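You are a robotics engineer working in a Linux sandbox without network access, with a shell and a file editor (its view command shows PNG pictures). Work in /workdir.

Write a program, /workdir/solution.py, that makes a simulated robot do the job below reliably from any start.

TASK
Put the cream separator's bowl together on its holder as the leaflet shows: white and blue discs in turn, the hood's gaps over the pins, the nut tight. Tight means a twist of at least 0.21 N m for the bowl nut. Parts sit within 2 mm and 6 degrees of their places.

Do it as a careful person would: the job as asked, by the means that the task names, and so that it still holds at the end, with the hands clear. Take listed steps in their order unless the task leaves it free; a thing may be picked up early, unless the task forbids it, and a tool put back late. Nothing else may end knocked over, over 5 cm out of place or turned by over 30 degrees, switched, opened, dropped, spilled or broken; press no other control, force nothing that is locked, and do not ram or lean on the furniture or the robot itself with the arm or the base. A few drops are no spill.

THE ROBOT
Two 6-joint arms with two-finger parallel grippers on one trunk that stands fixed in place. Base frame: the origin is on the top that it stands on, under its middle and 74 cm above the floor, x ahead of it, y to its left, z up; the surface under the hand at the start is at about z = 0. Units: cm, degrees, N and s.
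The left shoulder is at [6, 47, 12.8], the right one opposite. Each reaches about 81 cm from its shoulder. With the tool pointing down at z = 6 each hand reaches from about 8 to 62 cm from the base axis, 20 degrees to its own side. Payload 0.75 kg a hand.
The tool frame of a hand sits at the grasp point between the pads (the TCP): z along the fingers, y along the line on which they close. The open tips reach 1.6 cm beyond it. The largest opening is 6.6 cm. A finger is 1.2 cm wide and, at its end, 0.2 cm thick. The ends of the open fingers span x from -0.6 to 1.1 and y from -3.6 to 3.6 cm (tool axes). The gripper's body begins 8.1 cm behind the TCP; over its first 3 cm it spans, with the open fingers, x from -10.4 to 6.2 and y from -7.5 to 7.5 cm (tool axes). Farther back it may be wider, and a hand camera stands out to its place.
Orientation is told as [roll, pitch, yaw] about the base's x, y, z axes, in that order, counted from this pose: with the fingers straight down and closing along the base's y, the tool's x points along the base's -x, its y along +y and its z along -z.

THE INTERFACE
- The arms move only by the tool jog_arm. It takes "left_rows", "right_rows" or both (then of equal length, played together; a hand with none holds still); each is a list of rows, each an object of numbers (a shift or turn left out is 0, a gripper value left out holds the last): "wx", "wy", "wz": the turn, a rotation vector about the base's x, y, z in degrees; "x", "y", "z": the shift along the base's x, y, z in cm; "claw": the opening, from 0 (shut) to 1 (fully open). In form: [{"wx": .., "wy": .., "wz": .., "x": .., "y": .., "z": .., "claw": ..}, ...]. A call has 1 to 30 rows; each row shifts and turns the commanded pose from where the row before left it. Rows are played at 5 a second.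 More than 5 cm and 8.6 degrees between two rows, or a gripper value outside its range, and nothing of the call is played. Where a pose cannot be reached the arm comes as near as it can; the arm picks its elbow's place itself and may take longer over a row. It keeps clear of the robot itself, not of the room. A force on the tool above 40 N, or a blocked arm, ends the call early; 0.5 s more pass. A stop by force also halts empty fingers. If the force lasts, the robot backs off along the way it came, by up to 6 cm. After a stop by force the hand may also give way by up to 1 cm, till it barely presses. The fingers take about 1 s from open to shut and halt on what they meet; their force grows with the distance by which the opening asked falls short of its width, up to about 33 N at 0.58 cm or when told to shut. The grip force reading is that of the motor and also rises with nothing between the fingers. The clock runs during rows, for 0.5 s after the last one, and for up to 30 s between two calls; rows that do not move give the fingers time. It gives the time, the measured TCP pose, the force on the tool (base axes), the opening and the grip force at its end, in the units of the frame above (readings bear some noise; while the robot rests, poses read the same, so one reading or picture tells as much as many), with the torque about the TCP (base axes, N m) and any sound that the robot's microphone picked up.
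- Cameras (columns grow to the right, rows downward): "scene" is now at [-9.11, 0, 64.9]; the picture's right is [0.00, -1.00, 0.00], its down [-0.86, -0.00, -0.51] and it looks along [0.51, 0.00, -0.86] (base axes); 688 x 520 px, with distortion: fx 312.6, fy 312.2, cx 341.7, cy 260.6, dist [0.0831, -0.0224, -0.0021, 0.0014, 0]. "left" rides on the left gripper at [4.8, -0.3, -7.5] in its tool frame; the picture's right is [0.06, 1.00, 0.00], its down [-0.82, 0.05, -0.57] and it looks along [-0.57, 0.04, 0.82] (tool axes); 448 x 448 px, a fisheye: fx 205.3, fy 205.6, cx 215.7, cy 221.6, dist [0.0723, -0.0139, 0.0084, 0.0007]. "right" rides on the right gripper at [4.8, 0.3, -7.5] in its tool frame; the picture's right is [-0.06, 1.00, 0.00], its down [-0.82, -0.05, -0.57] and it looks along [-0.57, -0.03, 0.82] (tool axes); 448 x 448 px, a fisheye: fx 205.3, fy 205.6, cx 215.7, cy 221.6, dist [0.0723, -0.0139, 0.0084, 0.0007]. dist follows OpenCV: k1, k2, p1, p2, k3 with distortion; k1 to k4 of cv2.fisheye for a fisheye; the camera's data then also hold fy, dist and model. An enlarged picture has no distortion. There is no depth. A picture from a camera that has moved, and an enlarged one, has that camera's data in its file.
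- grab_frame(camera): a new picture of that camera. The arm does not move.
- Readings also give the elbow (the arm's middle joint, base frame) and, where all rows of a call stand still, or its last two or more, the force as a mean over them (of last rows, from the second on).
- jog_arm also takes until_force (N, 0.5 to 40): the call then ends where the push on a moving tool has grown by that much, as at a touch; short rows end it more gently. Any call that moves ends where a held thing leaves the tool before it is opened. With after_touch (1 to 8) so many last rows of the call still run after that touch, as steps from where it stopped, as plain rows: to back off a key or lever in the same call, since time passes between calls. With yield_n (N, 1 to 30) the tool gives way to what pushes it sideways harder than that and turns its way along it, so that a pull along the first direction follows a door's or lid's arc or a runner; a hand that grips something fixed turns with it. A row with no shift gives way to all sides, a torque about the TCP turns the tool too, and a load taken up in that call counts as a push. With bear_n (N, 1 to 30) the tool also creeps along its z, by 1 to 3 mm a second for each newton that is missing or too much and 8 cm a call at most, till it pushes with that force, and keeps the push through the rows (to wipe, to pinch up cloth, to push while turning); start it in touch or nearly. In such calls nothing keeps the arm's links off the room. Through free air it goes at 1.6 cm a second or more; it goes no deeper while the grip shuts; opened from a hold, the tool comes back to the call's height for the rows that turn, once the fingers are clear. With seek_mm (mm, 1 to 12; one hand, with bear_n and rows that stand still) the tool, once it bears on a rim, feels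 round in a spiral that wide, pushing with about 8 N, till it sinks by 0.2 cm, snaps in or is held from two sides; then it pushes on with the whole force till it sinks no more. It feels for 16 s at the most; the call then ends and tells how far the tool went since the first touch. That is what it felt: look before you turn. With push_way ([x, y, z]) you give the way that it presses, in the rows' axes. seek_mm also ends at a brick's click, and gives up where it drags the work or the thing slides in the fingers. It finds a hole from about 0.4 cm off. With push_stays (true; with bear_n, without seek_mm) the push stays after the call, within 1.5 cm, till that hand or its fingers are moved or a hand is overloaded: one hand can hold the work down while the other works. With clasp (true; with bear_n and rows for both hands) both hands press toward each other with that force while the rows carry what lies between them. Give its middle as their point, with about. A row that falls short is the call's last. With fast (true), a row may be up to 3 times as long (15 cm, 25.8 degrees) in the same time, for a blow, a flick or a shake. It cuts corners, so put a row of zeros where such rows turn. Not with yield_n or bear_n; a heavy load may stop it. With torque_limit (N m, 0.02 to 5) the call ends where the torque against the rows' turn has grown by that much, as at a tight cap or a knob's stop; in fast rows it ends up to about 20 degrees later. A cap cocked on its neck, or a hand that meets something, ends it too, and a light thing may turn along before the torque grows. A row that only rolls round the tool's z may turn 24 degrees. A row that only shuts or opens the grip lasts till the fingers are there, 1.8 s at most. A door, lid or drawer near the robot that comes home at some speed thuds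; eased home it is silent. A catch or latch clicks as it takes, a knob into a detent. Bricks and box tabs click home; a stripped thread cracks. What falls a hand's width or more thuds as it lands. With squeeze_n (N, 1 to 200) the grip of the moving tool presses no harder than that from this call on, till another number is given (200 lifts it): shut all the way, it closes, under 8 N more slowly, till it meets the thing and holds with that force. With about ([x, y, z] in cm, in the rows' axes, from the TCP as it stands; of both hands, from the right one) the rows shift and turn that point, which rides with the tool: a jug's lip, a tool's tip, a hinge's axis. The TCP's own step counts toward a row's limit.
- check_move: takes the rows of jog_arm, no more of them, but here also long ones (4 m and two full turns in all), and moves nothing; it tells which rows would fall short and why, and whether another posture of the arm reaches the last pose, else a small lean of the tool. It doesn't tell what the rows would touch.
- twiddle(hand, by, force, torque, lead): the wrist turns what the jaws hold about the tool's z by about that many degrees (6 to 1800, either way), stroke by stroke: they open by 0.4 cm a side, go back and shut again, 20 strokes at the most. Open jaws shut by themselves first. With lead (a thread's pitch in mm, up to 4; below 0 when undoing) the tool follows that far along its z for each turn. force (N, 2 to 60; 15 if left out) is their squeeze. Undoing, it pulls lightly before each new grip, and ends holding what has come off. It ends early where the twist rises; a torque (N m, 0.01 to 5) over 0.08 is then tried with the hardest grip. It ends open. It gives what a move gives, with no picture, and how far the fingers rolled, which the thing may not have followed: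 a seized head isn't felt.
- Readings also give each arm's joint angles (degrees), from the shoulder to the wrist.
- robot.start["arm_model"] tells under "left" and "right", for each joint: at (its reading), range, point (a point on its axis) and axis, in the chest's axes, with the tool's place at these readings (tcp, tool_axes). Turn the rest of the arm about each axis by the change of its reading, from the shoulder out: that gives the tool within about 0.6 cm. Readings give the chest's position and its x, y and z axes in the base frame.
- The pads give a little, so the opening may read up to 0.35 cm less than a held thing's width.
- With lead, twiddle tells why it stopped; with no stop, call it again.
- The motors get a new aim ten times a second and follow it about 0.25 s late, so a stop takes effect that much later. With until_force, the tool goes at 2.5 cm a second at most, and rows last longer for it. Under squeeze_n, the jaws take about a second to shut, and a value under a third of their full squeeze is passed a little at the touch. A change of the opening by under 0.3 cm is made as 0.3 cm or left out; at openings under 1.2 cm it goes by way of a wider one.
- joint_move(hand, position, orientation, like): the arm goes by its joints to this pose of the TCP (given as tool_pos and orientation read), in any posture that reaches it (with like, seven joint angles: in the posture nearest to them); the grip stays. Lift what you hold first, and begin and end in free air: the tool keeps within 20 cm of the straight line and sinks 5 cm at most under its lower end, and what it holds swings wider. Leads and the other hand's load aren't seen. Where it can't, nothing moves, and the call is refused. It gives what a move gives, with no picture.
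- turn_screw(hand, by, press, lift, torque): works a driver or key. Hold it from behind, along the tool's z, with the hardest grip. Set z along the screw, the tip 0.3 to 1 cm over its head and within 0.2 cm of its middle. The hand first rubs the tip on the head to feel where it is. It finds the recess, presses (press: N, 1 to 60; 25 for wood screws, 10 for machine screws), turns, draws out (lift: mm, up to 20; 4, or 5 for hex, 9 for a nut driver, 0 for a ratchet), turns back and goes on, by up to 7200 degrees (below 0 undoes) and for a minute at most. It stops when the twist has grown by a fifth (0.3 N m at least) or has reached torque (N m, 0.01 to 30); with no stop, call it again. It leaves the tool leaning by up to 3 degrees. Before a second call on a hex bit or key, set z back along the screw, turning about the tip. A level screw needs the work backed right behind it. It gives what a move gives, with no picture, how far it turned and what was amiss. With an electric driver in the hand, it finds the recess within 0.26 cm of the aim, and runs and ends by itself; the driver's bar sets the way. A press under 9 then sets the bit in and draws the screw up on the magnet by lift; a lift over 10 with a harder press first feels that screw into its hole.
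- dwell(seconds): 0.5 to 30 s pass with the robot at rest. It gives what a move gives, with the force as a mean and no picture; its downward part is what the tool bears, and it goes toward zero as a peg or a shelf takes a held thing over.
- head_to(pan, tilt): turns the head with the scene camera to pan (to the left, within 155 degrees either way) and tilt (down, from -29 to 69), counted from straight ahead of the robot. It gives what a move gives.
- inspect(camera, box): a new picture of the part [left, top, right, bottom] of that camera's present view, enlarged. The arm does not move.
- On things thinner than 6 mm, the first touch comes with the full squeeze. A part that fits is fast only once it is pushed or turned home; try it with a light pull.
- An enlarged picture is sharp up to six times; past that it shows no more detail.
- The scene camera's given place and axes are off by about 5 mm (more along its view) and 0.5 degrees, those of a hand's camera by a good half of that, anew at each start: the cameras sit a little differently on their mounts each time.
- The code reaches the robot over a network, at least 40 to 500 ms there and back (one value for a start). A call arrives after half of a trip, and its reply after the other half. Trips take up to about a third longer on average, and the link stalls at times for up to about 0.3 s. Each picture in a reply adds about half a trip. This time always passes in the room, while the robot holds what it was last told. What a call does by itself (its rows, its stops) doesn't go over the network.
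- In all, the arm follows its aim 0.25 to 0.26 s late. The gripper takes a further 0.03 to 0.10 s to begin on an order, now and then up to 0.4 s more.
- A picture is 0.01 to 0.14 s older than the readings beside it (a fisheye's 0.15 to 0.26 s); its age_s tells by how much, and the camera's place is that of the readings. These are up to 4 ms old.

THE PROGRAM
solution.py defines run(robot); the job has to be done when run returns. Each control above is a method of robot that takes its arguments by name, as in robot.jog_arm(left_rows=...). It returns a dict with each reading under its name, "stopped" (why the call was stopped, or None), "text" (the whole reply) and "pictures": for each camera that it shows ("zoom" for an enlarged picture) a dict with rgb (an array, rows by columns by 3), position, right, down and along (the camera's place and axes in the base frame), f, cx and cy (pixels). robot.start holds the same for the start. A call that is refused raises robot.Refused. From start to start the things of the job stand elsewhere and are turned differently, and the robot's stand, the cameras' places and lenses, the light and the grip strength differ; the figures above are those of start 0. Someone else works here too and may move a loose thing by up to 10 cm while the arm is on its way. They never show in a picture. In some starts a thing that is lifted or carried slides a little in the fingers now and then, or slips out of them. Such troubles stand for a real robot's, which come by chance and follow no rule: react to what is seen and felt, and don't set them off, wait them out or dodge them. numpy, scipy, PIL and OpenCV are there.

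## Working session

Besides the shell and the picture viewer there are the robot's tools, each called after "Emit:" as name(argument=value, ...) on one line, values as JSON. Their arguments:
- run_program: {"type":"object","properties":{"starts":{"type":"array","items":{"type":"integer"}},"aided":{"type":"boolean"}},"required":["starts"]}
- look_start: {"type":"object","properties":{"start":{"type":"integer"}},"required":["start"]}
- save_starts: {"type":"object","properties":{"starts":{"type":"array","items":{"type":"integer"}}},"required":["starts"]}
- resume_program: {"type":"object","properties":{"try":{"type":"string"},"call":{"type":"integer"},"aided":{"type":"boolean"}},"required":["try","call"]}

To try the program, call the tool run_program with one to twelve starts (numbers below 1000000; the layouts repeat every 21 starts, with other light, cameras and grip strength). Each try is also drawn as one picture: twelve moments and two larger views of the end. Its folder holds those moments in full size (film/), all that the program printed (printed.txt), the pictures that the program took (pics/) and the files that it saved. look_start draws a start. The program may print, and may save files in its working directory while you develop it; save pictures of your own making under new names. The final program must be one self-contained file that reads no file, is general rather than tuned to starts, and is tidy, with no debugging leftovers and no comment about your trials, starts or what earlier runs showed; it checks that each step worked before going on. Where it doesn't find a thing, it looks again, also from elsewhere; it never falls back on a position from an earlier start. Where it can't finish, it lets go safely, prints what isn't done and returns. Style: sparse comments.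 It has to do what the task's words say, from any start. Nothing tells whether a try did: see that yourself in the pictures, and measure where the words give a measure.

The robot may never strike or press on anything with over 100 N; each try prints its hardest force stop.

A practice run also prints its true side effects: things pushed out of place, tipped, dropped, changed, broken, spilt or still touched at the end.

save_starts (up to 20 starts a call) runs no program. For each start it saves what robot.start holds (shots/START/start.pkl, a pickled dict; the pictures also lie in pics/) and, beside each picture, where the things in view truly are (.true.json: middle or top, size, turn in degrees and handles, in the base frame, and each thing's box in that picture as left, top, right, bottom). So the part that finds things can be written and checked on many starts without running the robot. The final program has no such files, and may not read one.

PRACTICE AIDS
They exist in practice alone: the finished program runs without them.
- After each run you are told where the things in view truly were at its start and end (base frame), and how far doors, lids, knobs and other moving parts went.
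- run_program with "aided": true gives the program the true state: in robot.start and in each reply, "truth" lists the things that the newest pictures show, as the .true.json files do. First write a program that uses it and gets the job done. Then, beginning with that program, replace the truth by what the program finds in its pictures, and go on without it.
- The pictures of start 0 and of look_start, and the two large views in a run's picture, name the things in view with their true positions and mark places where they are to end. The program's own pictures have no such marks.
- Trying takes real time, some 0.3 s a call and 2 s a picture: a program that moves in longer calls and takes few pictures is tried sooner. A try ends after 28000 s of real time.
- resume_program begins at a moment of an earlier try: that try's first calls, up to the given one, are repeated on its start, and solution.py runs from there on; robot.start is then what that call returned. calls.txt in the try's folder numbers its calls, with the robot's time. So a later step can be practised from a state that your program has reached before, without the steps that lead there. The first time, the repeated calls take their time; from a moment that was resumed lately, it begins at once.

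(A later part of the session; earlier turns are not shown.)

```bash
cd /workdir && wc -l src/*.py && cat src/a_geom.py src/b_parts.py
```

```text
  219 src/a_geom.py
  103 src/b_parts.py
  385 src/c_view.py
  275 src/d_arm.py
  220 src/e_room.py
  624 src/f_job.py
 1826 total
"""Puts the cream separator's bowl together on its holder, guided by the cameras."""
import itertools

import cv2
import numpy as np
from scipy.spatial import ConvexHull
from scipy.spatial.transform import Rotation

inv, norm, rad, deg = np.linalg.inv, np.linalg.norm, np.radians, np.degrees
UP = np.array([0.0, 0.0, 1.0])


# ---------------------------------------------------------------- geometry

def rot(vector):
    return cv2.Rodrigues(np.array(vector, float))[0]


def rotvec(R):
    return Rotation.from_matrix(R).as_rotvec()


def frame(R=np.eye(3), p=(0, 0, 0)):
    T = np.eye(4)
    T[:3, :3], T[:3, 3] = R, p
    return T


def upright(p, yaw=0.0):
    return frame(rot(UP * yaw), p)


def apply(T, X):
    return X @ T[:3, :3].T + T[:3, 3]


def unit(v):
    return v / np.maximum(norm(v, axis=-1, keepdims=True), 1e-12)


def nudged(T, step):
    """T turned about its own origin by step[:3] and shifted by step[3:]."""
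    return frame(rot(step[:3]) @ T[:3, :3], T[:3, 3] + step[3:])


def gap(A, B):
    """The step that takes B to A."""
    return np.r_[rotvec(A[:3, :3] @ B[:3, :3].T), A[:3, 3] - B[:3, 3]]


def swing(a, b):
    """The shortest turn from direction a to direction b."""
    axis = np.cross(a, b)
    return rot(unit(axis) * np.arctan2(norm(axis), a @ b))


def yaw_of(T):
    level = swing(T[:3, 2], UP) @ T[:3, 0]
    return np.arctan2(level[1], level[0])


def tilt_of(T):
    return deg(np.arccos(np.clip(T[2, 2], -1, 1)))


def wrap(angle, period=2 * np.pi):
    return (angle + period / 2) % period - period / 2


def spread(tilt, yaw, level, height):
    """Standard deviations of a pose, from degrees and centimetres."""
    return np.array([rad(tilt), rad(tilt), rad(yaw), level, level, height])


# ------------------------------------------------------------------ shapes

class Lathe:
    """A solid of revolution, given by (radius, height) pairs from the bottom up."""

    def __init__(self, profile, at=(0, 0, 0)):
        self.at = np.array(at, float)
        bands = [(*a, *b) for a, b in zip(profile, profile[1:]) if b[1] > a[1]]
        self.r0, self.z0, self.r1, self.z1 = np.array(bands, float).T
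        self.middle = self.at + UP * (self.z0[0] + self.z1[-1]) / 2
        self.reach = np.hypot(max(r for r, _ in profile), (self.z1[-1] - self.z0[0]) / 2)

    def blocks(self, X, eye, grow):
        X, d = (X - self.at)[:, None], (eye - X)[:, None]
        dz = np.where(abs(d[..., 2]) < 1e-6, 1e-6, d[..., 2])
        ta, tb = (self.z0 - X[..., 2]) / dz, (self.z1 - X[..., 2]) / dz
        lo, hi = np.maximum(np.minimum(ta, tb), 1e-4), np.minimum(np.maximum(ta, tb), 1)
        slope = (self.r1 - self.r0) / (self.z1 - self.z0)
        r, dr = self.r0 + grow + slope * (X[..., 2] - self.z0), slope * dz
        a = (d[..., :2] ** 2).sum(-1) - dr ** 2
        b = (X[..., :2] * d[..., :2]).sum(-1) - r * dr
        c = (X[..., :2] ** 2).sum(-1) - r ** 2
        nearest = np.clip(-b / np.where(a > 1e-9, a, 1e-9), lo, hi)
        inside = np.min([(a * t + 2 * b) * t + c for t in (lo, hi, nearest)], axis=0) < 0
        return (inside & (hi > lo)).any(1)


class Hull:
    """The convex solid around some points."""

    def __init__(self, points):
        points = np.array(points, float)
        self.planes = np.unique(ConvexHull(points).equations.round(6), axis=0)
        self.middle = (points.min(0) + points.max(0)) / 2
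        self.reach = norm(points - self.middle, axis=1).max()

    def blocks(self, X, eye, grow):
        height = X @ self.planes[:, :3].T + self.planes[:, 3] - grow
        rate = (eye - X) @ self.planes[:, :3].T
        t = -height / np.where(abs(rate) < 1e-9, 1e-9, rate)
        enter = np.where(rate <= -1e-9, t, 0).max(1)
        leave = np.where(rate > -1e-9, t, 1).min(1)
        return np.maximum(enter, 0) < np.minimum(leave, 1)


def blocked(solids, X, eye, grow):
    out = np.zeros(len(X), bool)
    way = unit(X - eye)
    for solid in solids:
        to = solid.middle - eye
        near = np.flatnonzero((to @ to - (way @ to) ** 2 < (solid.reach + 0.5) ** 2) & ~out)
        if len(near):
            out[near] = solid.blocks(X[near], eye, grow)
    return out


def rectangle(x, y, z):
    return [(x, y, z), (-x, y, z), (-x, -y, z), (x, -y, z)]


def rings(profile, count=12):
    a = np.arange(count) * 2 * np.pi / count
    return np.vstack([np.c_[r * np.cos(a), r * np.sin(a), np.full(count, z)] for r, z in profile])


def loop(corners):
    return list(zip(corners, corners[1:] + corners[:1]))


class Shape:
    """Solids, and the circles, flanks and lines on them that show as edges.

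    A circle is (radius, height, wall, x, y); wall is the height of a thin band
    below it, negative where the band faces inward. A hollow shape shows its inside from below.
    """

    def __init__(self, solids, circles=(), flanks=(), lines=(), inside=None):
        self.solids, self.inside = list(solids), inside
        self.circles = [np.r_[c, 0, 0, 0][:5] for c in circles]
        self.flanks = list(flanks)
        self.lines = [np.array(line, float) for line in lines]

    def edges(self, eye, f, pitch=3.0):
        """Points on the edges that show from eye, some pixels apart, and their directions."""
        if self.inside and norm(eye[:2]) < -1.4 * eye[2]:
            return self.inside.edges(eye, f, pitch)
        lines = list(self.lines)
        for (r0, z0), (r1, z1) in self.flanks:
            c = (r0 + (r1 - r0) / (z1 - z0) * (eye[2] - z0)) / max(norm(eye[:2]), 1e-6)
            if abs(c) < 0.97:
                for a in np.arctan2(eye[1], eye[0]) + np.array([1, -1]) * np.arccos(c):
                    u = np.array([np.cos(a), np.sin(a), 0])
                    lines.append(np.array([u * r0 + UP * z0, u * r1 + UP * z1]))
        X, D, E = [], [], []
        for k, (r, z, wall, x, y) in enumerate(self.circles):
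            n = int(np.clip(2 * np.pi * r * f / norm(eye - (x, y, z)) / pitch, 8, 90))
            a = np.arange(n) * 2 * np.pi / n
            out = np.c_[np.cos(a), np.sin(a), np.zeros(n)]
            half = UP * np.copysign(wall / 2, eye[2] - z + abs(wall) / 2)
            near = r * out + (x, y, z - abs(wall) / 2) + half
            band = wall * f * (out * (eye - near)).sum(1) / ((eye - near) ** 2).sum(1)
            wide = band > 2.5
            near[(band > 0) & ~wide] -= half
            X += [near, near[wide] - 2 * half]
            D.append(np.cross(UP, np.r_[out, out[wide]]))
            E.append(np.full(n + wide.sum(), k))
        for k, (a, b) in enumerate(lines, len(self.circles)):
            angle = np.arccos(min(unit(a - eye) @ unit(b - eye), 1))
            n = int(np.clip(angle * f / pitch, 1, 50))
            X.append(a + (np.arange(n)[:, None] + 0.75) / (n + 0.5) * (b - a))
            D.append(np.tile(unit(b - a), (n, 1)))
            E.append(np.full(n, k))
        X, D, E = np.vstack(X), np.vstack(D), np.concatenate(E)
        seen = ~blocked(self.solids, X, eye, -0.02)
        return X[seen], D[seen], E[seen]


class Torus(Shape):
    """A ring of round section that lies on the level 0."""

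    def __init__(self, radius, cord):
        super().__init__([])
        self.radius, self.cord = radius, cord

    def edges(self, eye, f, pitch=3.0):
        n = int(np.clip(2 * np.pi * self.radius * f / norm(eye) / pitch, 8, 90))
        core = rings([(self.radius, self.cord)], n)
        D = np.cross(UP, core) / self.radius
        side = self.cord * unit(np.cross(D, core - eye))
        return np.r_[core + side, core - side], np.r_[D, D], np.repeat([0, 1], n)


class Body:
    """A shape at a pose that is known to within sigma; a held one's pose is in the tool's frame."""

    def __init__(self, shape, T, sigma=np.zeros(6), kind=None, held=False):
        self.shape, self.T, self.sigma, self.kind, self.held = shape, T, sigma, kind, held
        self.support, self.seen = 0.0, 0

    def copy(self):
        return Body(self.shape, self.T.copy(), self.sigma, self.kind, self.held)

    @property
    def p(self):
        return self.T[:3, 3]


# The parts, each with its origin in the middle of its foot (cm).

def turned(profile, circles, flanks, solids=(), lines=(), inside=None):
    sides = [(profile[k], profile[k + 1]) for k in flanks]
    return Shape([Lathe(profile), *solids], circles, sides, lines, inside)


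def both_ends(points):
    return [np.array(points, float) * (s, s, 1) for s in (1, -1)]


PIN = [(r, y, z) for r in (3.7, 4.11) for y, z in
       ((0.3, 1.2), (0.3, 2.64), (0.06, 3), (-0.06, 3), (-0.3, 2.64), (-0.3, 1.2))]
PIN_EDGES = ((0, 1), (1, 2), (3, 4), (4, 5), (6, 7), (7, 8), (9, 10), (10, 11), (1, 7), (2, 8), (3, 9), (4, 10), (6, 11))
PIN_LINES = [line for a, b in PIN_EDGES for line in both_ends([PIN[a], PIN[b]])]
GAP_LINES = [line for y in (0.45, -0.45) for line in both_ends([(3.55, y, 0.5), (3.98, y, 0.5)])]
HEXAGON = [(1.732 * np.cos(a), 1.732 * np.sin(a)) for a in rad(np.arange(30, 390, 60))]

BASE = turned([(3.8, 1.2), (3.8, 1.8), (3.06, 1.8), (2.96, 2.1), (0.7, 2.1), (0.7, 10), (0.39, 10.6)],
              [(3.8, 1.8, 0.6), (3, 2.1, 0.3), (0.7, 2.1), (0.39, 10.6)], [4, 5],
              [Hull(p) for p in both_ends(PIN)], PIN_LINES)
RING = Torus(3.3, 0.2)
CONE = turned([(2.75, 0), (2.75, 0.07), (1.35, 1.7), (1.05, 1.7), (1.05, 5.2), (0.92, 5.7)],
              [(2.75, 0.07, 0.07), (1.35, 1.7), (0.75, 5.7)], [1, 3])
HOLLOW = Shape([], [(3, 0.05), (1.1, 1.95)])
DISC = turned([(3, 0), (3, 0.25), (1.45, 2)], [(3, 0.25, 0.25), (1.1, 2)], [1], inside=HOLLOW)
TOP_DISC = turned([(3, 0), (3, 0.25), (1.4, 2), (1.4, 3.4)], [(3, 0.25, 0.25), (1.4, 3.4), (1.1, 3.4)], [1, 2],
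                  inside=HOLLOW)
HOOD = turned([(4.02, 0), (4.02, 0.5), (3.56, 0.5), (3.56, 3.77), (1.83, 5.77), (1.83, 7.2)],
              [(4.02, 0.5), (3.56, 0.5), (3.56, 3.77), (1.83, 5.77), (1.82, 7.2), (0.75, 7.2)], [2, 3, 4],
              lines=GAP_LINES)
NUT = Shape([Hull([(x, y, z) for x, y in HEXAGON for z in (0, 1.3)])], [(0.72, 1.3)],
            lines=[line for z in (0, 1.3) for line in loop([(x, y, z) for x, y in HEXAGON])])
HOLDER = Shape([Hull(rectangle(5.12, 3.52, 0) + rectangle(5.12, 3.52, 1.03)),
                Hull(rectangle(2.43, 1.82, 1) + rectangle(2.43, 1.82, 2.5))],
               [(0.36, 1.22, 0, x, y) for x, y, _ in rectangle(4.12, 2.52, 0)],
               lines=loop(rectangle(5.12, 3.52, 1.03)) + loop(rectangle(2.43, 1.82, 2.5))
               + loop(rectangle(1.52, 0.92, 2.5)))
MACHINE = turned([(8.7, 0), (8.7, 1.2), (6.3, 2.7), (5.2, 12), (7.15, 12), (7.15, 18.7), (3, 18.7), (3, 25),
                  (9.45, 25), (11.55, 33.3)], [(8.7, 1.2, 1.2), (7.15, 18.7), (9.45, 25), (11.55, 33.3), (10.85, 33.3)], [8])
SPOUTS = np.array([[(7, 0, 14), (13.8, 0, 11.5)], [(5.44, 4.41, 17.5), (10.72, 8.68, 15)]])
LEAFLET = Shape([], lines=loop([(21, 0, 0.5), (-21, 0, 0.5), (-21, 14.1, 26.5), (21, 14.1, 26.5)]))


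def pegs(side):
    """Where the pegs stand on the board left (1) or right (-1) of the holder."""
    return np.array([(x, y, 2) for x in (-9.2, 0, 9.2) for y in (-4.6, 4.6) if (x, y) != (-side * 9.2, 4.6)])


def board(side):
    """A drying board with all its discs."""
    solids = [Hull(rectangle(13.79, 8.98, 0) + rectangle(13.79, 8.98, 0.97))]
    solids += [Lathe([(3, 0), (3, 0.25), (1.4, 2), (1.4, 3.4)], p) for p in pegs(side)]
    return Shape(solids, [(3, 2.25, 0.25, x, y) for x, y, _ in pegs(side)], lines=loop(rectangle(13.79, 8.98, 0.97)))


def fingers(opening):
    """The two fingers on their rail, and the edges of their tips, in the tool's frame."""
    wedge = [(1.0, -0.1, 1.65), (-0.3, -0.1, 1.65), (1.0, 0.3, 1.65), (-2.7, 0.5, -5.3),
             (1.9, 0.5, -3.6), (2.05, 2.9, -3.6), (-2.7, 3, -5.3)]
    knuckle = [(x, y, z) for x in (-2.5, 2.5) for y, z in ((0.55, -3.6), (3.5, -3.6), (0.55, -8), (5.5, -8))]
    tip = [[(0.75, 0, 1.6), (-0.22, 0, 1.6)], [(-0.22, 0, 1.6), (-2.32, 0.57, -4.07)],
           [(0.75, 0.2, 1.6), (1.49, 1.75, -2.07)]]

    def pair(points):
        return [(np.array(points) + (0, opening / 2, 0)) * (1, s, 1) for s in (1, -1)]
    rail = rectangle(2.5, 9, -7.35) + rectangle(2.5, 9, -12)
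    return (Shape([Hull(p) for p in pair(wedge) + pair(knuckle) + [rail]]),
            Shape([], lines=[line for ends in tip for line in pair(ends)]))


class Kind:
    """What a thing looks like: its edges, its colour and where that shows, its bulk and its symmetry."""

    def __init__(self, name, shape, colour, skin, bulk, period=0):
        self.name, self.shape, self.colour, self.period = name, shape, colour, rad(period)
        self.skin, self.bulk, self.profile = rings(skin), rings(bulk), bulk
        self.middle = self.skin.mean(0)
        self.radius, self.height = np.max(bulk, axis=0)


HOLDER_KIND = Kind("holder", HOLDER, "red", [(3, 1.03), (1.7, 2.5)], [(5.1, 0), (2.4, 2.5)], 180)
MACHINE_KIND = Kind("separator", MACHINE, "red", [(7.5, 2), (6, 6)], [(8.7, 0)])
KINDS = {kind.name: kind for kind in (
    Kind("base", BASE, "steel", [(3.4, 1.8), (2, 2.1), (0.7, 4)], [(1.1, 0), (3.9, 1.2), (4.1, 3), (0.7, 3.1), (0.7, 7), (0.4, 10.6)], 180),
    Kind("ring", RING, "black", [(3.3, 0.25)], [(3.5, 0), (3.5, 0.4)]),
    Kind("cone", CONE, "brass", [(2, 0.95), (1.05, 3)], [(2.75, 0), (1.3, 1.7), (1, 5.7)]),
    Kind("white disc", DISC, "white", [(2.2, 1.15)], [(3, 0), (1.45, 2)]),
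    Kind("blue disc", DISC, "blue", [(2.2, 1.15)], [(3, 0), (1.45, 2)]),
    Kind("top disc", TOP_DISC, "red", [(2.2, 1.15), (1.4, 2.7)], [(3, 0), (1.4, 2), (1.4, 3.4)]),
    Kind("hood", HOOD, "steel", [(3.56, 2), (2.7, 4.8), (1.3, 7.2)], [(4, 0), (3.56, 3.8), (1.83, 5.8), (1.83, 7.2)], 180),
    Kind("nut", NUT, "brass", [(1.15, 1.3)], [(1.7, 0), (1.7, 1.3)], 60))}


def hand_balls(opening):
    """Balls that fill the hand, as centres in the tool's frame and radii."""
    finger = [(0.25, 0.1, 1.2, 0.5), (0.2, 0.4, 0, 0.9), (0, 0.8, -1.5, 1.4), (-0.2, 1.3, -3.4, 2.1), (0, 1.5, -6, 2.5)]
    return np.array([(x, s * (opening / 2 + y), z, r) for x, y, z, r in finger for s in (1, -1)]
                    + [(x, y, -9.7, 2.2) for x in (-1.5, 1.5) for y in (-5.5, -2, 2, 5.5)]
                    + [(4.8, 0, -8.8, 2.3), (4.5, 0, -12.5, 2.5), (-5, 0, -10.6, 2.8), (-8, 0, -10.6, 2.6),
                       (0, 0, -14, 4), (0, 0, -20, 4.5)])
```

```bash
cd /workdir && cat src/c_view.py
```

```text
# ------------------------------------------------------------------ seeing

def ramp(values, zero, one):
    return np.clip((values - zero) / (one - zero), 0, 1)


class View:
    """A picture with its lens and its camera's pose."""

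    def __init__(self, picture):
        self.rgb, self.model, self.dist = picture["rgb"], picture.get("model"), picture.get("dist")
        self.f = np.array([picture["f"], picture.get("fy", picture["f"])])
        self.c = np.array([picture["cx"], picture["cy"]])
        u, _, v = np.linalg.svd(np.array([picture[k] for k in ("right", "down", "along")]).T)
        self.T = frame(u @ v, picture["position"])
        self.hand = np.eye(4)
        self.tone = np.sqrt(cv2.GaussianBlur(self.rgb.astype(np.float32), (0, 0), 0.6) + 8)
        self.slopes, self.tints = {}, {}

    def project(self, X):
        P = (X - self.T[:3, 3]) @ self.T[:3, :3]
        if self.model == "fisheye":
            r = np.maximum(np.hypot(P[..., 0], P[..., 1]), 1e-9)
            t, k = np.arctan2(r, P[..., 2]), self.dist
            q = np.minimum(t * t, 3)
            t = t * (1 + q * (k[0] + q * (k[1] + q * (k[2] + q * k[3]))))
            return P[..., :2] * (t / r)[..., None] * self.f + self.c
        x, y = (P[..., k] / np.maximum(P[..., 2], 1e-3) for k in (0, 1))
        if self.model == "radial":
            k1, k2, p1, p2, k3 = self.dist
            q = np.minimum(x * x + y * y, 2.5)
            g = 1 + q * (k1 + q * (k2 + q * k3))
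            x, y = (x * g + 2 * p1 * x * y + p2 * (q + 2 * x * x),
                    y * g + 2 * p2 * x * y + p1 * (q + 2 * y * y))
        return np.stack([x, y], -1) * self.f + self.c

    def ground(self, uv, z):
        """Where the ray through a pixel meets the level z."""
        d = (np.asarray(uv, float) - self.c) / self.f
        for _ in range(12):
            t = norm(d) + 1e-9
            way = self.T[:3, :3] @ (np.r_[d * np.sin(t) / t, np.cos(t)] if self.model == "fisheye" else np.r_[d, 1])
            d = d + 0.7 * (uv - self.project(self.T[:3, 3] + way)) / self.f
        return self.T[:3, 3] + way * (z - self.T[2, 3]) / way[2]

    def shows(self, uv, margin=4):
        h, w = self.rgb.shape[:2]
        ok = (uv > margin).all(-1) & (uv[..., 0] < w - margin) & (uv[..., 1] < h - margin)
        if self.model == "fisheye":
            ok &= norm((uv - self.c) / self.f, axis=-1) < 1.17
        return ok

    @staticmethod
    def sample(image, uv):
        flat = np.clip(uv, -9, 9999).reshape(-1, 2).astype(np.float32)
        grid = np.resize(flat, (len(flat) // 512 + 1, 512, 2))
        out = cv2.remap(image, grid, None, cv2.INTER_LINEAR, borderMode=cv2.BORDER_REPLICATE)
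        return out.reshape(-1, *image.shape[2:])[:len(flat)].reshape(*uv.shape[:-1], *image.shape[2:])

    def agreement(self, uv, n, blur):
        """How far the picture has an edge across n at each of these pixels, from -1 to 1."""
        if blur not in self.slopes:
            gx, gy = (cv2.Sobel(self.tone, cv2.CV_32F, a, 1 - a) / 8 for a in (1, 0))
            field = np.dstack([(gx * gx - gy * gy).sum(2), 2 * (gx * gy).sum(2), (gx * gx + gy * gy).sum(2)])
            field = cv2.GaussianBlur(field, (0, 0), 0.7)
            field = field[..., :2] / (field[..., 2:] + 0.08)
            self.slopes[blur] = cv2.GaussianBlur(field, (0, 0), blur) if blur else field
        g = self.sample(self.slopes[blur], uv)
        return g[..., 0] * (n[..., 0] ** 2 - n[..., 1] ** 2) + g[..., 1] * 2 * n[..., 0] * n[..., 1]

    def tint(self, colour):
        """How far each pixel has this colour, from 0 to 1."""
        if not self.tints:
            soft = self.tone ** 2 - 8
            c = np.log(soft + 6)
            red, blue, light = c[..., 0] - c[..., 1], c[..., 2] - c[..., 1], c.mean(2)
            lit = light >= min(3.6, light.max())
            light = light - np.median(light[lit])
            cool = blue - red - np.clip(np.median((blue - red)[lit]) + 0.43, -0.2, 0)
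            grey, glare = ramp(cool, 0.45, 0.25), ramp(soft[..., 1], 215, 250)
            self.tints = {"brass": ramp(blue - 0.45 * glare, -0.5, -0.75), "blue": ramp(cool, 0.25, 0.5),
                          "red": ramp(red, 0.6, 0.85) * ramp(blue, -0.9, -0.6), "black": ramp(light, -0.4, -0.8),
                          "white": ramp(cool, -0.38, -0.22) * ramp(light, -0.4, 0) * grey,
                          "steel": ramp(cool + 0.3 * light, -0.5, 0.1) * ramp(light, -0.8, -0.3) * grey}
        return self.tints[colour]

    def scale(self, p):
        return self.f[0] / norm(p - self.T[:3, 3])

    def crossings(self, uv, n, reach):
        """Offsets and strengths of the edges met along the normals."""
        s = np.arange(-reach - 1, reach + 1.01, 0.5)
        line = uv[:, None] + n[:, None] * s[:, None]
        side = np.c_[-n[:, 1], n[:, 0]][:, None]
        left, mid, right = (self.sample(self.tone, line + k * side) for k in (-1.2, 0, 1.2))
        tone = (left + mid + right) / 3
        g = norm(tone[:, 2:] - tone[:, :-2], axis=2)
        along = norm(left - right, axis=2)[:, 2:-2] / 2.4
        a, b, c = g[:, :-2], g[:, 1:-1], g[:, 2:]
        strength = np.where((b >= a) & (b > c) & (b > 1.5 * along), b, 0)
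        return s[2:-2] + np.clip(0.25 * (a - c) / np.minimum(a - 2 * b + c, -1e-6), -0.3, 0.3), strength

    def place(self, body):
        return self.T @ self.hand @ body.T if body.held else body.T

    def eye(self, body):
        """The camera's place in a body's frame."""
        return apply(inv(self.place(body)), self.T[:3, 3])

    def unhidden(self, W, bodies, grow):
        ok = self.shows(self.project(W))
        for body in bodies:
            if ok.any():
                ok[ok] = ~blocked(body.shape.solids, apply(inv(self.place(body)), W[ok]), self.eye(body), grow)
        return ok

    def outline(self, body, others=(), pitch=3.0):
        """The body's edge points that show: in its own frame, their directions and edge numbers."""
        X, D, E = body.shape.edges(self.eye(body), self.f[0], pitch)
        ok = self.unhidden(apply(self.place(body), X), [other for other in others if other is not body], 0.08)
        return X[ok], D[ok], E[ok]

    def normals(self, T, X, D):
        uv = self.project(apply(T, X))
        t = unit(self.project(apply(T, X + 0.01 * D)) - uv)
        return uv, np.stack([t[..., 1], -t[..., 0]], -1)


def fit(view, bodies, camera=None, cover=(), reaches=(5, 4, 3, 2, 2, 1.5)):
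    """Moves the bodies, and the camera if its sigma is given, till their edges meet the picture's."""
    everything = [*bodies, *cover]
    start = [b.T.copy() for b in bodies] + [view.T.copy()]
    sigma = np.concatenate([b.sigma for b in bodies] + [np.zeros(6) if camera is None else camera])
    prior = 1 / np.maximum(sigma, 1e-6) ** 2
    normal = np.diag(prior)
    for turn, reach in enumerate(reaches):
        if turn % 2 == 0:
            marks = [view.outline(b, everything) for b in bodies]
            owner = np.concatenate([np.full(len(m[0]), k) for k, m in enumerate(marks)])
            if not len(owner):
                break
        uv, n = map(np.vstack, zip(*(view.normals(view.place(b), *m[:2]) for b, m in zip(bodies, marks))))
        offsets, strength = view.crossings(uv, n, reach)
        merit = np.minimum(strength, 1.5) ** 0.7 * (strength > 0.12)
        for scale in (0.6 * reach, 0.4 * reach, 0.3 * reach):
            W = np.vstack([apply(view.place(b), m[0]) for b, m in zip(bodies, marks)])
            now = view.project(W)
            miss = offsets - ((now - uv) * n).sum(1)[:, None]
            weight = merit / (1 + (miss / scale) ** 2) ** 2
            pick = np.arange(len(W)), weight.argmax(1)
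            miss, weight = miss[pick], weight[pick] * 2
            g = np.stack([((view.project(W + e) - now) * n).sum(1) for e in np.eye(3) * 1e-3], 1) * 1e3
            J = np.zeros((len(W), len(prior)))
            for k, b in enumerate(bodies):
                i = owner == k
                axes = (view.T @ view.hand)[:3, :3] if b.held else np.eye(3)
                J[i, 6 * k:6 * k + 6] = np.c_[np.cross(W[i] - view.place(b)[:3, 3], g[i]) @ axes, g[i] @ axes]
                if not b.held:
                    J[i, -6:] = -np.c_[np.cross(W[i] - view.T[:3, 3], g[i]), g[i]]
            drift = np.concatenate([gap(T, T0) for T, T0 in zip([b.T for b in bodies] + [view.T], start)])
            normal = J.T @ (J * weight[:, None]) + np.diag(prior)
            step = np.linalg.solve(normal, J.T @ (weight * miss) - prior * drift).reshape(-1, 6)
            for b, s in zip([*bodies, view], step):
                b.T = nudged(b.T, s)
    doubt = np.sqrt(np.diag(inv(normal))).reshape(-1, 6)
    for k, b in enumerate(bodies):
        mine = owner == k
        b.seen, b.doubt = mine.sum(), doubt[k]
        b.support = np.mean((abs(miss[mine]) < 0.8) & (weight[mine] > 0.05)) if b.seen else 0.0
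    return doubt[-1]


def grid(*axes):
    return np.stack(np.meshgrid(*axes, indexing="ij"), -1).reshape(-1, len(axes))


def span(half, step):
    return np.arange(-round(half / step), round(half / step) + 1) * step


def scan(view, W, D, pivot, steps, blur):
    """The agreement of edge points with the picture after each of these steps about the pivot."""
    n = view.normals(np.eye(4), W, D)[1]
    scores = []
    for part in np.array_split(steps, len(steps) * len(W) // 200000 + 1):
        R = Rotation.from_rotvec(part[:, :3]).as_matrix().transpose(0, 2, 1)
        P = (W - pivot) @ R + pivot + part[:, None, 3:]
        uv = view.project(P)
        if abs(steps[:, :3]).max() > 0.2:
            t = unit(view.project(P + 0.01 * D @ R) - uv)
            n = np.stack([t[..., 1], -t[..., 0]], -1)
        scores.append(view.agreement(uv, n, blur).mean(1))
    return np.concatenate(scores)


def edge_points(view, bodies, others, most=250):
    marks = [(view.place(b), *view.outline(b, others)[:2]) for b in bodies]
    W, D = np.vstack([apply(T, X) for T, X, _ in marks]), np.vstack([D @ T[:3, :3].T for T, _, D in marks])
    keep = np.linspace(0, len(W) - 1, min(most, len(W))).astype(int)
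    return W[keep], D[keep]


def shift_camera(view, bodies, others, steps, blur=1.0):
    W, D = edge_points(view, bodies, others)
    if len(W) > 10:
        step = steps[scan(view, W, D, view.T[:3, 3], steps, blur).argmax()]
        R = rot(-step[:3])
        view.T = frame(R @ view.T[:3, :3], view.T[:3, 3] - R @ step[3:])


def shift_body(view, body, others, steps, blur=1.0):
    W, D = edge_points(view, [body], others, 150)
    if len(W) > 10:
        T = view.place(body)
        T = nudged(T, steps[scan(view, W, D, T[:3, 3], steps, blur).argmax()])
        body.T = inv(view.T @ view.hand) @ T if body.held else T


def shifts(level, step, height=0.0, rise=0.4, turn=0):
    return grid([0], [0], span(rad(turn), rad(4)), span(level, step), span(level, step), span(height, rise))


def lines_shown(view, body, others):
    """How well a body's straight edges show, on both sides of its x axis."""
    X, D, E = view.outline(body, others, 2.0)
    uv, n = view.normals(view.place(body), X, D)
    first = len(body.shape.circles)
    mine = (E >= first) & (E < first + len(body.shape.lines))
    mine[mine] = ~((norm(uv[mine, None] - uv[~mine], axis=2) < 3.5) & (abs(n[mine] @ n[~mine].T) > 0.8)).any(1)
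    X, uv, n = X[mine], uv[mine], n[mine]
    contrast = norm(view.sample(view.tone, uv + 1.5 * n) - view.sample(view.tone, uv - 1.5 * n), axis=1)
    merit = view.agreement(uv, n, 0) * np.minimum(contrast, 1.5)
    sides = np.bincount(2 * (X[:, 0] > 0) + (X[:, 1] > 0), merit, 4).reshape(2, 2)
    return (1.5 * sides.min(1).sum() + 0.25 * sides.sum()) / np.sqrt(len(uv) + 10)


def gaps_shown(view, hood, others, angles):
    """For each turn of the hood, how far its flange's colour breaks off where the gaps would be."""
    W = apply(view.place(hood), rings([(3.88, 0.5)], 360))
    seen = view.unhidden(W + 0.05 * view.place(hood)[:3, 2], [hood, *others], 0.06)
    if seen.sum() < 50:
        return 0.0
    around, tone = rad(np.flatnonzero(seen)), view.sample(view.tone, view.project(W[seen]))
    usual = np.median(tone[abs(wrap(around[:, None] - around)).argsort(1)[:, :50]], axis=1)
    odd = ramp(norm(tone - usual, axis=1), 1.5, 3) - 0.4
    off = deg(abs(wrap(around - angles[:, None], np.pi)))
    return 0.3 * np.select([off < 6.8, off < 11], [1, -1.5]) @ odd


def turn_body(view, body, others, angles):
    """Turns a body about its own axis by the angle at which it shows best."""
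    turned = [Body(body.shape, body.T @ upright((0, 0, 0), angle), held=body.held) for angle in angles]
    others = [other for other in others if other is not body]
    scores = np.array([lines_shown(view, b, others) for b in turned])
    if body.shape is HOOD:
        scores += gaps_shown(view, body, others, angles)
    body.T = turned[np.argmax(scores - 0.01 * abs(angles))].T


def shift_ring(view, ring, others, steps):
    """Shifts a ring to where the picture gets lighter all round its outer edge."""
    outside, inside = (apply(ring.T, rings([(RING.radius + r, RING.cord)], 48)) for r in (0.32, 0.08))
    seen = view.unhidden(outside + UP * RING.cord, others, 0.3)
    outside, inside = (view.sample(view.tone, view.project(W + steps[:, None, 3:])).mean(2) for W in (outside, inside))
    ring.T = nudged(ring.T, steps[(np.minimum(outside - inside, 4) @ seen).argmax()])


def cord_shown(view, T, others):
    """How far a ring's cord is black, and darker than both its sides in some colour, from 0 to 1."""
    core = apply(T, rings([(RING.radius, RING.cord)], 48))
    side = 0.45 * unit(np.cross(np.roll(core, 1, 0) - np.roll(core, -1, 0), core - view.T[:3, 3]))
    left, middle, right = (view.sample(view.tone, view.project(core + k * side)) for k in (-1, 0, 1))
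    seen, black = view.unhidden(core, others, 0.3), view.sample(view.tint("black"), view.project(core))
    ridge = ramp((np.minimum(left, right) - middle).max(1), 0.2, 1.2)
    return ramp((ridge + 0.4 * black) @ seen / max(seen.sum(), 16), 0.45, 0.85)


def likeness(view, body, others=()):
    """How well a body's edges and colour agree with the picture; about 0 for chance and 1 at best."""
    T, kind = view.place(body), body.kind
    X, D, _ = view.outline(body, others)
    if len(X) < 12:
        return 0.0
    edges = view.agreement(*view.normals(T, X, D), 0).mean()
    if kind is None or kind.colour == "steel":
        return edges
    if kind.shape is RING:
        return edges * cord_shown(view, T, others)
    skin = apply(T, kind.skin)
    skin = skin[view.unhidden(skin, [b for b in others if b is not body] + [body] * int(view.eye(body)[2] > 0), -0.15)]
    if len(skin) < 2:
        return 0.0
    return edges * ramp(view.sample(view.tint(kind.colour), view.project(skin)).mean(), 0.05, 0.35)


def blobs(view, kind, level, count, covers):
    """Pixels where a patch of about the kind's size and colour lies over the bench."""
    size = kind.radius * view.scale(view.ground(np.array(view.rgb.shape[1::-1]) / 2, 0)) / 2
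    small = cv2.resize(view.tint(kind.colour), None, fx=0.5, fy=0.5, interpolation=cv2.INTER_AREA)
    if kind.shape is RING:
        wide = cv2.morphologyEx(small, cv2.MORPH_OPEN, np.ones((int(size / 3) + 3,) * 2))
        peak = cv2.GaussianBlur(small - cv2.dilate(wide, np.ones((5, 5))), (0, 0), 0.8 * size)
    else:
        peak = cv2.GaussianBlur(small, (0, 0), 0.6 * size) - 0.8 * cv2.GaussianBlur(small, (0, 0), 1.5 * size)
    tops = np.argwhere((peak >= cv2.dilate(peak, np.ones((int(size) + 2,) * 2))) & (peak > 0.02))
    found = []
    for v, u in sorted(tops, key=lambda top: -peak[tuple(top)]):
        uv = np.array([u, v]) * 2 + 0.5
        p = view.ground(uv, level + kind.middle[2])
        near = (view.model != "fisheye" or view.scale(p) > 5) and -8 < p[0] < 64 and abs(p[1]) < 76
        if near and norm(view.project(p) - uv) < 3 and view.unhidden(p[None], [b for b in covers if b.held], -0.3)[0]:
            found.append((peak[v, u], uv, p))
        if len(found) == count:
            break
    return found


def attitudes(kind, tilts):
    yaws = np.arange(0, kind.period, rad(12 if kind.shape is NUT else 5)) if kind.shape in (NUT, HOLDER) else [0]
    out = []
    for tilt in rad(tilts):
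        count = max(1, round(30 * np.sin(tilt)))
        for a in np.arange(count) * 2 * np.pi / count:
            out += [rot([tilt * np.cos(a), tilt * np.sin(a), 0]) @ rot(UP * yaw) for yaw in yaws]
    return out


def rough_pose(view, kind, uv, level, turns, others):
    """The best of these attitudes for a thing that rests on the level near a pixel, and its score."""
    best, half = (-1, None), 0.5 + kind.radius * (1.1 if kind.shape is RING else 0.7)
    steps = shifts(half, max(0.2, half / 16))
    for R in turns:
        height = level - ((kind.bulk - kind.middle) @ R.T)[:, 2].min()
        middle = view.ground(uv, height)
        if kind.shape is RING and abs(R[:, 2] @ unit(view.T[:3, 3] - middle)) < 0.3:
            continue
        body = Body(kind.shape, frame(R, middle - R @ kind.middle), kind=kind)
        W, D = edge_points(view, [body], others, 70)
        if len(W) > 12:
            scores = scan(view, W, D, middle, steps, max(1, round(view.scale(middle) * max(0.13, half / 25))))
            if scores.max() > best[0]:
                body.T = nudged(body.T, steps[scores.argmax()])
                best = scores.max(), body
    return best


def refine(view, body, others, tilt):
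    """Brings a body that is roughly right onto the picture's edges."""
    steps = grid(*[span(rad(tilt), rad(2))] * 2, [0], *[span(0.3, 0.1)] * 2, [0])
    steps[:, 3:] -= np.cross(steps[:, :3], view.place(body)[:3, :3] @ body.kind.middle)
    shift_body(view, body, others, steps)
    fit(view, [body], None, others, (3, 2))
    if body.kind.period:
        turn_body(view, body, others, span(body.kind.period / 2, rad(2)))
    fit(view, [body], None, others, (3, 2, 2, 1.5))


def find(views, kind, level=0.0, tilts=(0,), count=1, known=(), covers=()):
    """The things of a kind that show best in these views, each with its likeness as its support."""
    spots = sorted(((*blob, view) for view in views for blob in blobs(view, kind, level, count + 8, covers)),
                   key=lambda spot: -spot[0])
    chosen, turns = [], attitudes(kind, tilts)
    for _, uv, p, view in spots:
        margin = min(*uv, *(view.rgb.shape[1::-1] - uv)) / view.scale(p)
        twin = [c for c in chosen if norm(c[0] - p) < 2.5]
        if twin and twin[0][1] < min(margin, kind.radius + 3):
            twin[0][1:] = margin, uv, view
        elif not twin and len(chosen) < 2 * count + 8 and all(norm((p - b.p)[:2]) > 2 for b in known):
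            chosen.append([p, margin, uv, view])
    rough = [(*rough_pose(view, kind, uv, level, turns, covers), view) for _, _, uv, view in chosen]
    found = []
    for _, body, view in sorted(rough, key=lambda r: -r[0])[:count + 4]:
        if body is not None:
            body.sigma = spread(4 if len(tilts) > 1 else 0.3, 3, 0.5, 0.15 if len(tilts) < 4 else 0.5)
            refine(view, body, covers, 6 if len(tilts) > 1 else 0)
            shown = len(view.outline(body, covers)[0]) / (len(body.shape.edges(view.eye(body), view.f[0])[0]) + 1)
            body.support = likeness(view, body, covers) * ramp(shown, 0.1, 0.5)
            found.append(body)
    best = []
    for body in sorted(found, key=lambda b: -b.support):
        if all(norm((body.p - b.p)[:2]) > 2.5 for b in best):
            best.append(body)
    return best[:count]
```

```bash
cd /workdir && cat src/d_arm.py
```

```text
# -------------------------------------------------------------------- arms

JOINTS = [0, 1, 3, 4, 5, 6]
DOWN = np.diag([-1.0, 1.0, -1.0])
FULL_OPENING = 6.6
TIP = 1.6
ARM_LENGTH = 60.6
FOREARM_BALLS = np.array([(0, 0, -z, 3) for z in range(0, 31, 5)])
# How far each joint trails its command, in degrees: always, and per cm of the hand's lever.
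FRICTION = np.array([0.22, 0.1, 0.42, 0.09, 0.08, 0.2])
LOAD_FRICTION = np.array([0, 0.013, 0, 0, 0, 0])
LOAD_SAG = np.array([0, 0.025, 0.023, 0, 0, 0])


class Trouble(Exception):
    """A step did not work."""


def heading(yaw, lean=0.0):
    """The tool pointing down and leaning toward yaw by so many degrees, its camera behind."""
    return rot(UP * yaw) @ rot([0, -rad(lean), 0]) @ DOWN


def raised(T, height):
    return frame(T[:3, :3], T[:3, 3] + UP * height)


def row(step):
    values = zip(("wx", "wy", "wz", "x", "y", "z"), np.r_[deg(step[:3]), step[3:]])
    return {key: float(value) for key, value in values if abs(value) > 1e-6} or {"z": 0.0}


def eased(length, step):
    """Shares of a way, row by row, that start and end gently."""
    t = np.linspace(0, 1, int(np.ceil(1.5 * length / step + 1.5)) + 1)[1:]
    return t * t * (3 - 2 * t)


class Arm:
    """An arm that is moved by true poses; it learns its friction and its readings' error."""

    def __init__(self, robot, side):
        self.robot, self.side = robot, side
        start, model = robot.start, robot.start["arm_model"][side]
        chest = frame(np.array(start["chest axes"]).T, start["chest position"])
        self.axes = unit(np.array(model["axis"])[JOINTS] @ chest[:3, :3].T)
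        self.points = apply(chest, np.array(model["point"])[JOINTS])
        self.shoulder = self.points[1]
        self.zero = np.array(model["at"])[JOINTS]
        self.first = self.pose_in(start)
        self.read(start)
        self.sag, self.friction = np.zeros(6), FRICTION.copy()
        self.command = self.forward(self.q + 0.7 * self.band(self.q)[0])[0]
        self.offset = self.usual_offset = np.zeros(6)
        self.held, self.wide = None, FULL_OPENING
        self.mount = self.find_mount(View(start["pictures"][side]))

    def pose_in(self, reply):
        turn = Rotation.from_euler("xyz", reply[self.side + "_orientation"], degrees=True)
        return frame(turn.as_matrix() @ DOWN, reply[self.side + "_tool_pos"])

    def read(self, reply):
        angles = np.array(reply[self.side + "_joint angles"])[JOINTS]
        self.q = self.inverse(self.pose_in(reply), angles)
        self.opening = reply[self.side + "_opening"]
        self.reply = reply

    def find_mount(self, view):
        """The camera's pose in the tool's frame, from the fingertips' edges."""
        view.T = inv(self.first) @ view.T
        tips = Body(fingers(self.opening)[1], np.eye(4), np.zeros(6))
        shift_camera(view, [tips], [], shifts(0.6, 0.06, 0.6, 0.15), 0.7)
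        fit(view, [tips], spread(0.2, 0.2, 0.25, 0.25), reaches=(3, 2, 2, 1.5))
        return view.T

    def forward(self, q):
        T, axes, points = np.eye(4), [], []
        for axis, point, angle in zip(self.axes, self.points, rad(q - self.zero)):
            axes.append(T[:3, :3] @ axis)
            points.append(apply(T, point))
            R = rot(axis * angle)
            T = T @ frame(R, point - R @ point)
        T = T @ self.first
        return T, rad(np.c_[axes, np.cross(axes, T[:3, 3] - np.array(points))].T)

    def inverse(self, T, q):
        for _ in range(25):
            F, J = self.forward(q)
            step = np.linalg.solve(J.T @ J + 1e-9 * np.eye(6), J.T @ gap(T, F))
            q = q + step / max(1, abs(step).max() / 25)
            if abs(step).max() < 0.01:
                break
        return q

    @property
    def T(self):
        return self.forward(self.q + self.offset)[0]

    def seen_at(self, T):
        self.offset = self.inverse(T, self.q) - self.q

    def bearing(self, p):
        return np.arctan2(p[1] - self.shoulder[1], p[0] - self.shoulder[0])

    def wrist(self, T):
        """From shoulder to wrist at this pose of the tool."""
        return apply(T @ inv(self.first), self.points[4]) - self.shoulder

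    def stretch(self, T):
        """How far the wrist is from the shoulder by the elbow's reading."""
        return norm(self.wrist(T)) + 0.18 * self.usual_offset[2]

    def forearm(self, T):
        """The wrist's frame at this pose of the tool, with z from the elbow to the wrist."""
        wrist = self.wrist(T)
        rise = np.arcsin(unit(wrist)[2]) - np.arccos(min(norm(wrist) / ARM_LENGTH, 1))
        return frame(swing(UP, unit(wrist * (1, 1, 0)) * np.cos(rise) + UP * np.sin(rise)), self.shoulder + wrist)

    def wrist_angles(self, T):
        """How far the wrist is bent and rolled, in degrees."""
        x, y, z = self.forearm(T)[:3, 2] @ T[:3, :3]
        return deg(np.arccos(z)), deg(abs(np.arctan2(y, -x)))

    def twist(self, T):
        return wrap(yaw_of(T[:3, :3] @ DOWN) - self.bearing(T[:3, 3]))

    def strain(self, T):
        """How awkward a pose is for the arm; in the hundreds where it is out of reach."""
        stretch, (bend, roll) = self.stretch(T), self.wrist_angles(T)
        return ((roll / 70) ** 2 + 0.5 * max(stretch - 54, 0) ** 2 + 0.02 * max(bend - 105, 30 - bend, 0) ** 2
                + 500 * (stretch > 59.2 or roll > 160 or bend > 122))

    def balls(self):
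        balls = hand_balls(max(self.opening, 3))
        if self.held:
            load = apply(self.held.T, rings(self.held.kind.profile, 8))
            balls = np.r_[balls, np.c_[load, np.full(len(load), 0.2)]]
        return balls

    # Ways are lists of true poses, one for each row.

    def line(self, A, B, step=2.0):
        d = gap(B, A)
        length = max(norm(d[3:]), deg(norm(d[:3])) * step / 6)
        return [nudged(A, d * s) for s in eased(length, step)] if length > 1e-3 else [B]

    def arc(self, A, B, step=3.5):
        """The way round the shoulder."""
        ends = []
        for T in (A, B):
            bearing, twist = self.bearing(T[:3, 3]), self.twist(T)
            lean = rotvec(rot(-UP * (bearing + twist)) @ T[:3, :3] @ DOWN)
            ends.append(np.r_[bearing, twist, lean, norm((T[:3, 3] - self.shoulder)[:2]), T[2, 3]])
        a, d = ends[0], ends[1] - ends[0]
        length = norm([d[0] * max(ends[0][5], ends[1][5]), d[5], d[6]])
        turn = deg(max(norm([d[0] + d[1], *d[2:5]]), abs(d[1])))
        way = []
        for s in eased(max(length, turn * step / 7.5), step):
            bearing, twist, *lean, radius, z = a + d * s
            p = self.shoulder[:2] + radius * np.array([np.cos(bearing), np.sin(bearing)])
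            way.append(frame(rot(UP * (bearing + twist)) @ rot(lean) @ DOWN, (*p, z)))
        return way

    def band(self, q):
        """The middle and half the width of the band of commands that leave the joints at q."""
        T, J = self.forward(q)
        lever = deg(J[5] - 12 * np.cross(J[:3].T, T[:3, 2])[:, 2])
        return self.sag + LOAD_SAG * lever, self.friction + LOAD_FRICTION * abs(lever)

    def commands_for(self, way):
        """Commands that lead the joints by their friction, the joints' last aim and their last directions."""
        q, commands = self.q, []
        middle, half = self.band(q)
        lead = np.clip((self.inverse(self.command, q) - q - middle) / half, -1, 1)
        for T in way:
            aim = self.inverse(T, q + self.offset) - self.offset
            middle, half = self.band(aim)
            lead = np.clip(lead + 15 * (aim - q) / half, -1, 1)
            q = aim
            commands.append(self.forward(q + middle + lead * half)[0])
        return commands, q, lead

    def idle(self):
        """The command that leaves the arm where it is, pressing on nothing."""
        return self.forward(self.q + self.band(self.q)[0])[0]

    def reaches(self, way):
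        """Whether the robot's own limits allow this way."""
        commands = self.commands_for(way[:-4:len(way) // 26 + 1] + way[-4:])[0]
        rows = [row(gap(B, A)) for A, B in zip([self.command, *commands], commands)]
        try:
            return "fall short" not in self.robot.check_move(**{self.side + "_rows": rows})["text"]
        except self.robot.Refused:
            return False

    def play(self, commands, opening=None, **options):
        """Goes through these commands; tells whether they all ran in full."""
        whole = True
        while commands:
            rows, command = [], self.command
            while commands and len(rows) < 30:
                step = gap(commands[0], command)
                parts = int(max(norm(step[3:]) / 4.9, deg(norm(step[:3])) / 8.5)) + 1
                rows.append(row(step / parts))
                command, commands = nudged(command, step / parts), commands[parts == 1:]
            if opening is not None:
                rows[0]["claw"], opening = opening / FULL_OPENING, None
            try:
                self.read(self.robot.jog_arm(**{self.side + "_rows": rows}, **options))
            except self.robot.Refused as refusal:
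                raise Trouble(f"a move was refused: {refusal}")
            self.command = command
            if self.reply["stopped"]:
                self.command = self.pose_in(self.reply)
                return False
            if "out of reach" in self.reply["text"]:
                self.command, whole = self.idle(), False
        return whole

    def follow(self, way, free=True, opening=None):
        commands, aim, lead = self.commands_for(way)
        if self.play(commands + commands[-1:], opening) and free and norm(self.reply[self.side + "_wrist_force"]) < 18:
            miss = np.clip(aim - self.q, -2, 2) * abs(lead)
            self.sag = np.clip(self.sag + np.where(abs(miss) > 0.5, 0.7, 0.45) * miss, -3, 3)
            self.friction = np.clip(self.friction + 0.12 * np.clip(miss, -0.3, 0.3) * lead, 0.03, 1)
        if self.reply["stopped"]:
            raise Trouble(f"the {self.side} arm was stopped: {self.reply['stopped']}")

    def move(self, T, step=2.0, free=True):
        self.follow(self.line(self.T, T, step), free)

    def settle(self, T, within=0.06, tries=4, height=1.0):
        for _ in range(tries):
            if self.distance(T, height) < within:
                break
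            self.move(T)

    def distance(self, T, height=1.0):
        """How far the tool is from a pose; height is the weight of the vertical part."""
        return norm(gap(T, self.T) * (6, 6, 6, 1, 1, height))

    def relax(self):
        self.play([self.idle()])

    def roll(self, angle, step=8.4, **options):
        """Rolls about the tool's z by so many degrees; tells whether it got there."""
        angles = np.linspace(0, rad(angle), int(abs(angle) / step) + 2)[1:]
        return self.play([self.command @ upright((0, 0, 0), a) for a in angles], **options)

    def claw(self, opening, force=None):
        self.play([self.command] * 2, opening, **({"squeeze_n": force} if force else {}))

    # The hand's camera.

    def view(self, picture):
        view = View(picture)
        view.T, view.hand = self.T @ self.mount, inv(self.mount)
        return view

    def picture(self):
        return self.view(self.robot.grab_frame(camera=self.side)["pictures"][self.side])

    def enlarged(self, view, points, margin=12):
        uv = view.project(points)
        middle, half = (uv.min(0) + uv.max(0)) / 2, max(np.ptp(uv, axis=0).max() / 2 + margin, 38)
        size = view.rgb.shape[0]
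        half = min(half, size / 2)
        corner = np.clip(middle - half, 0, size - 2 * half)
        box = [int(v) for v in (*corner, *(corner + 2 * half))]
        return self.view(self.robot.inspect(camera=self.side, box=box)["pictures"]["zoom"])

    def cover(self):
        return Body(fingers(self.opening)[0], np.eye(4), np.zeros(6), held=True)
```

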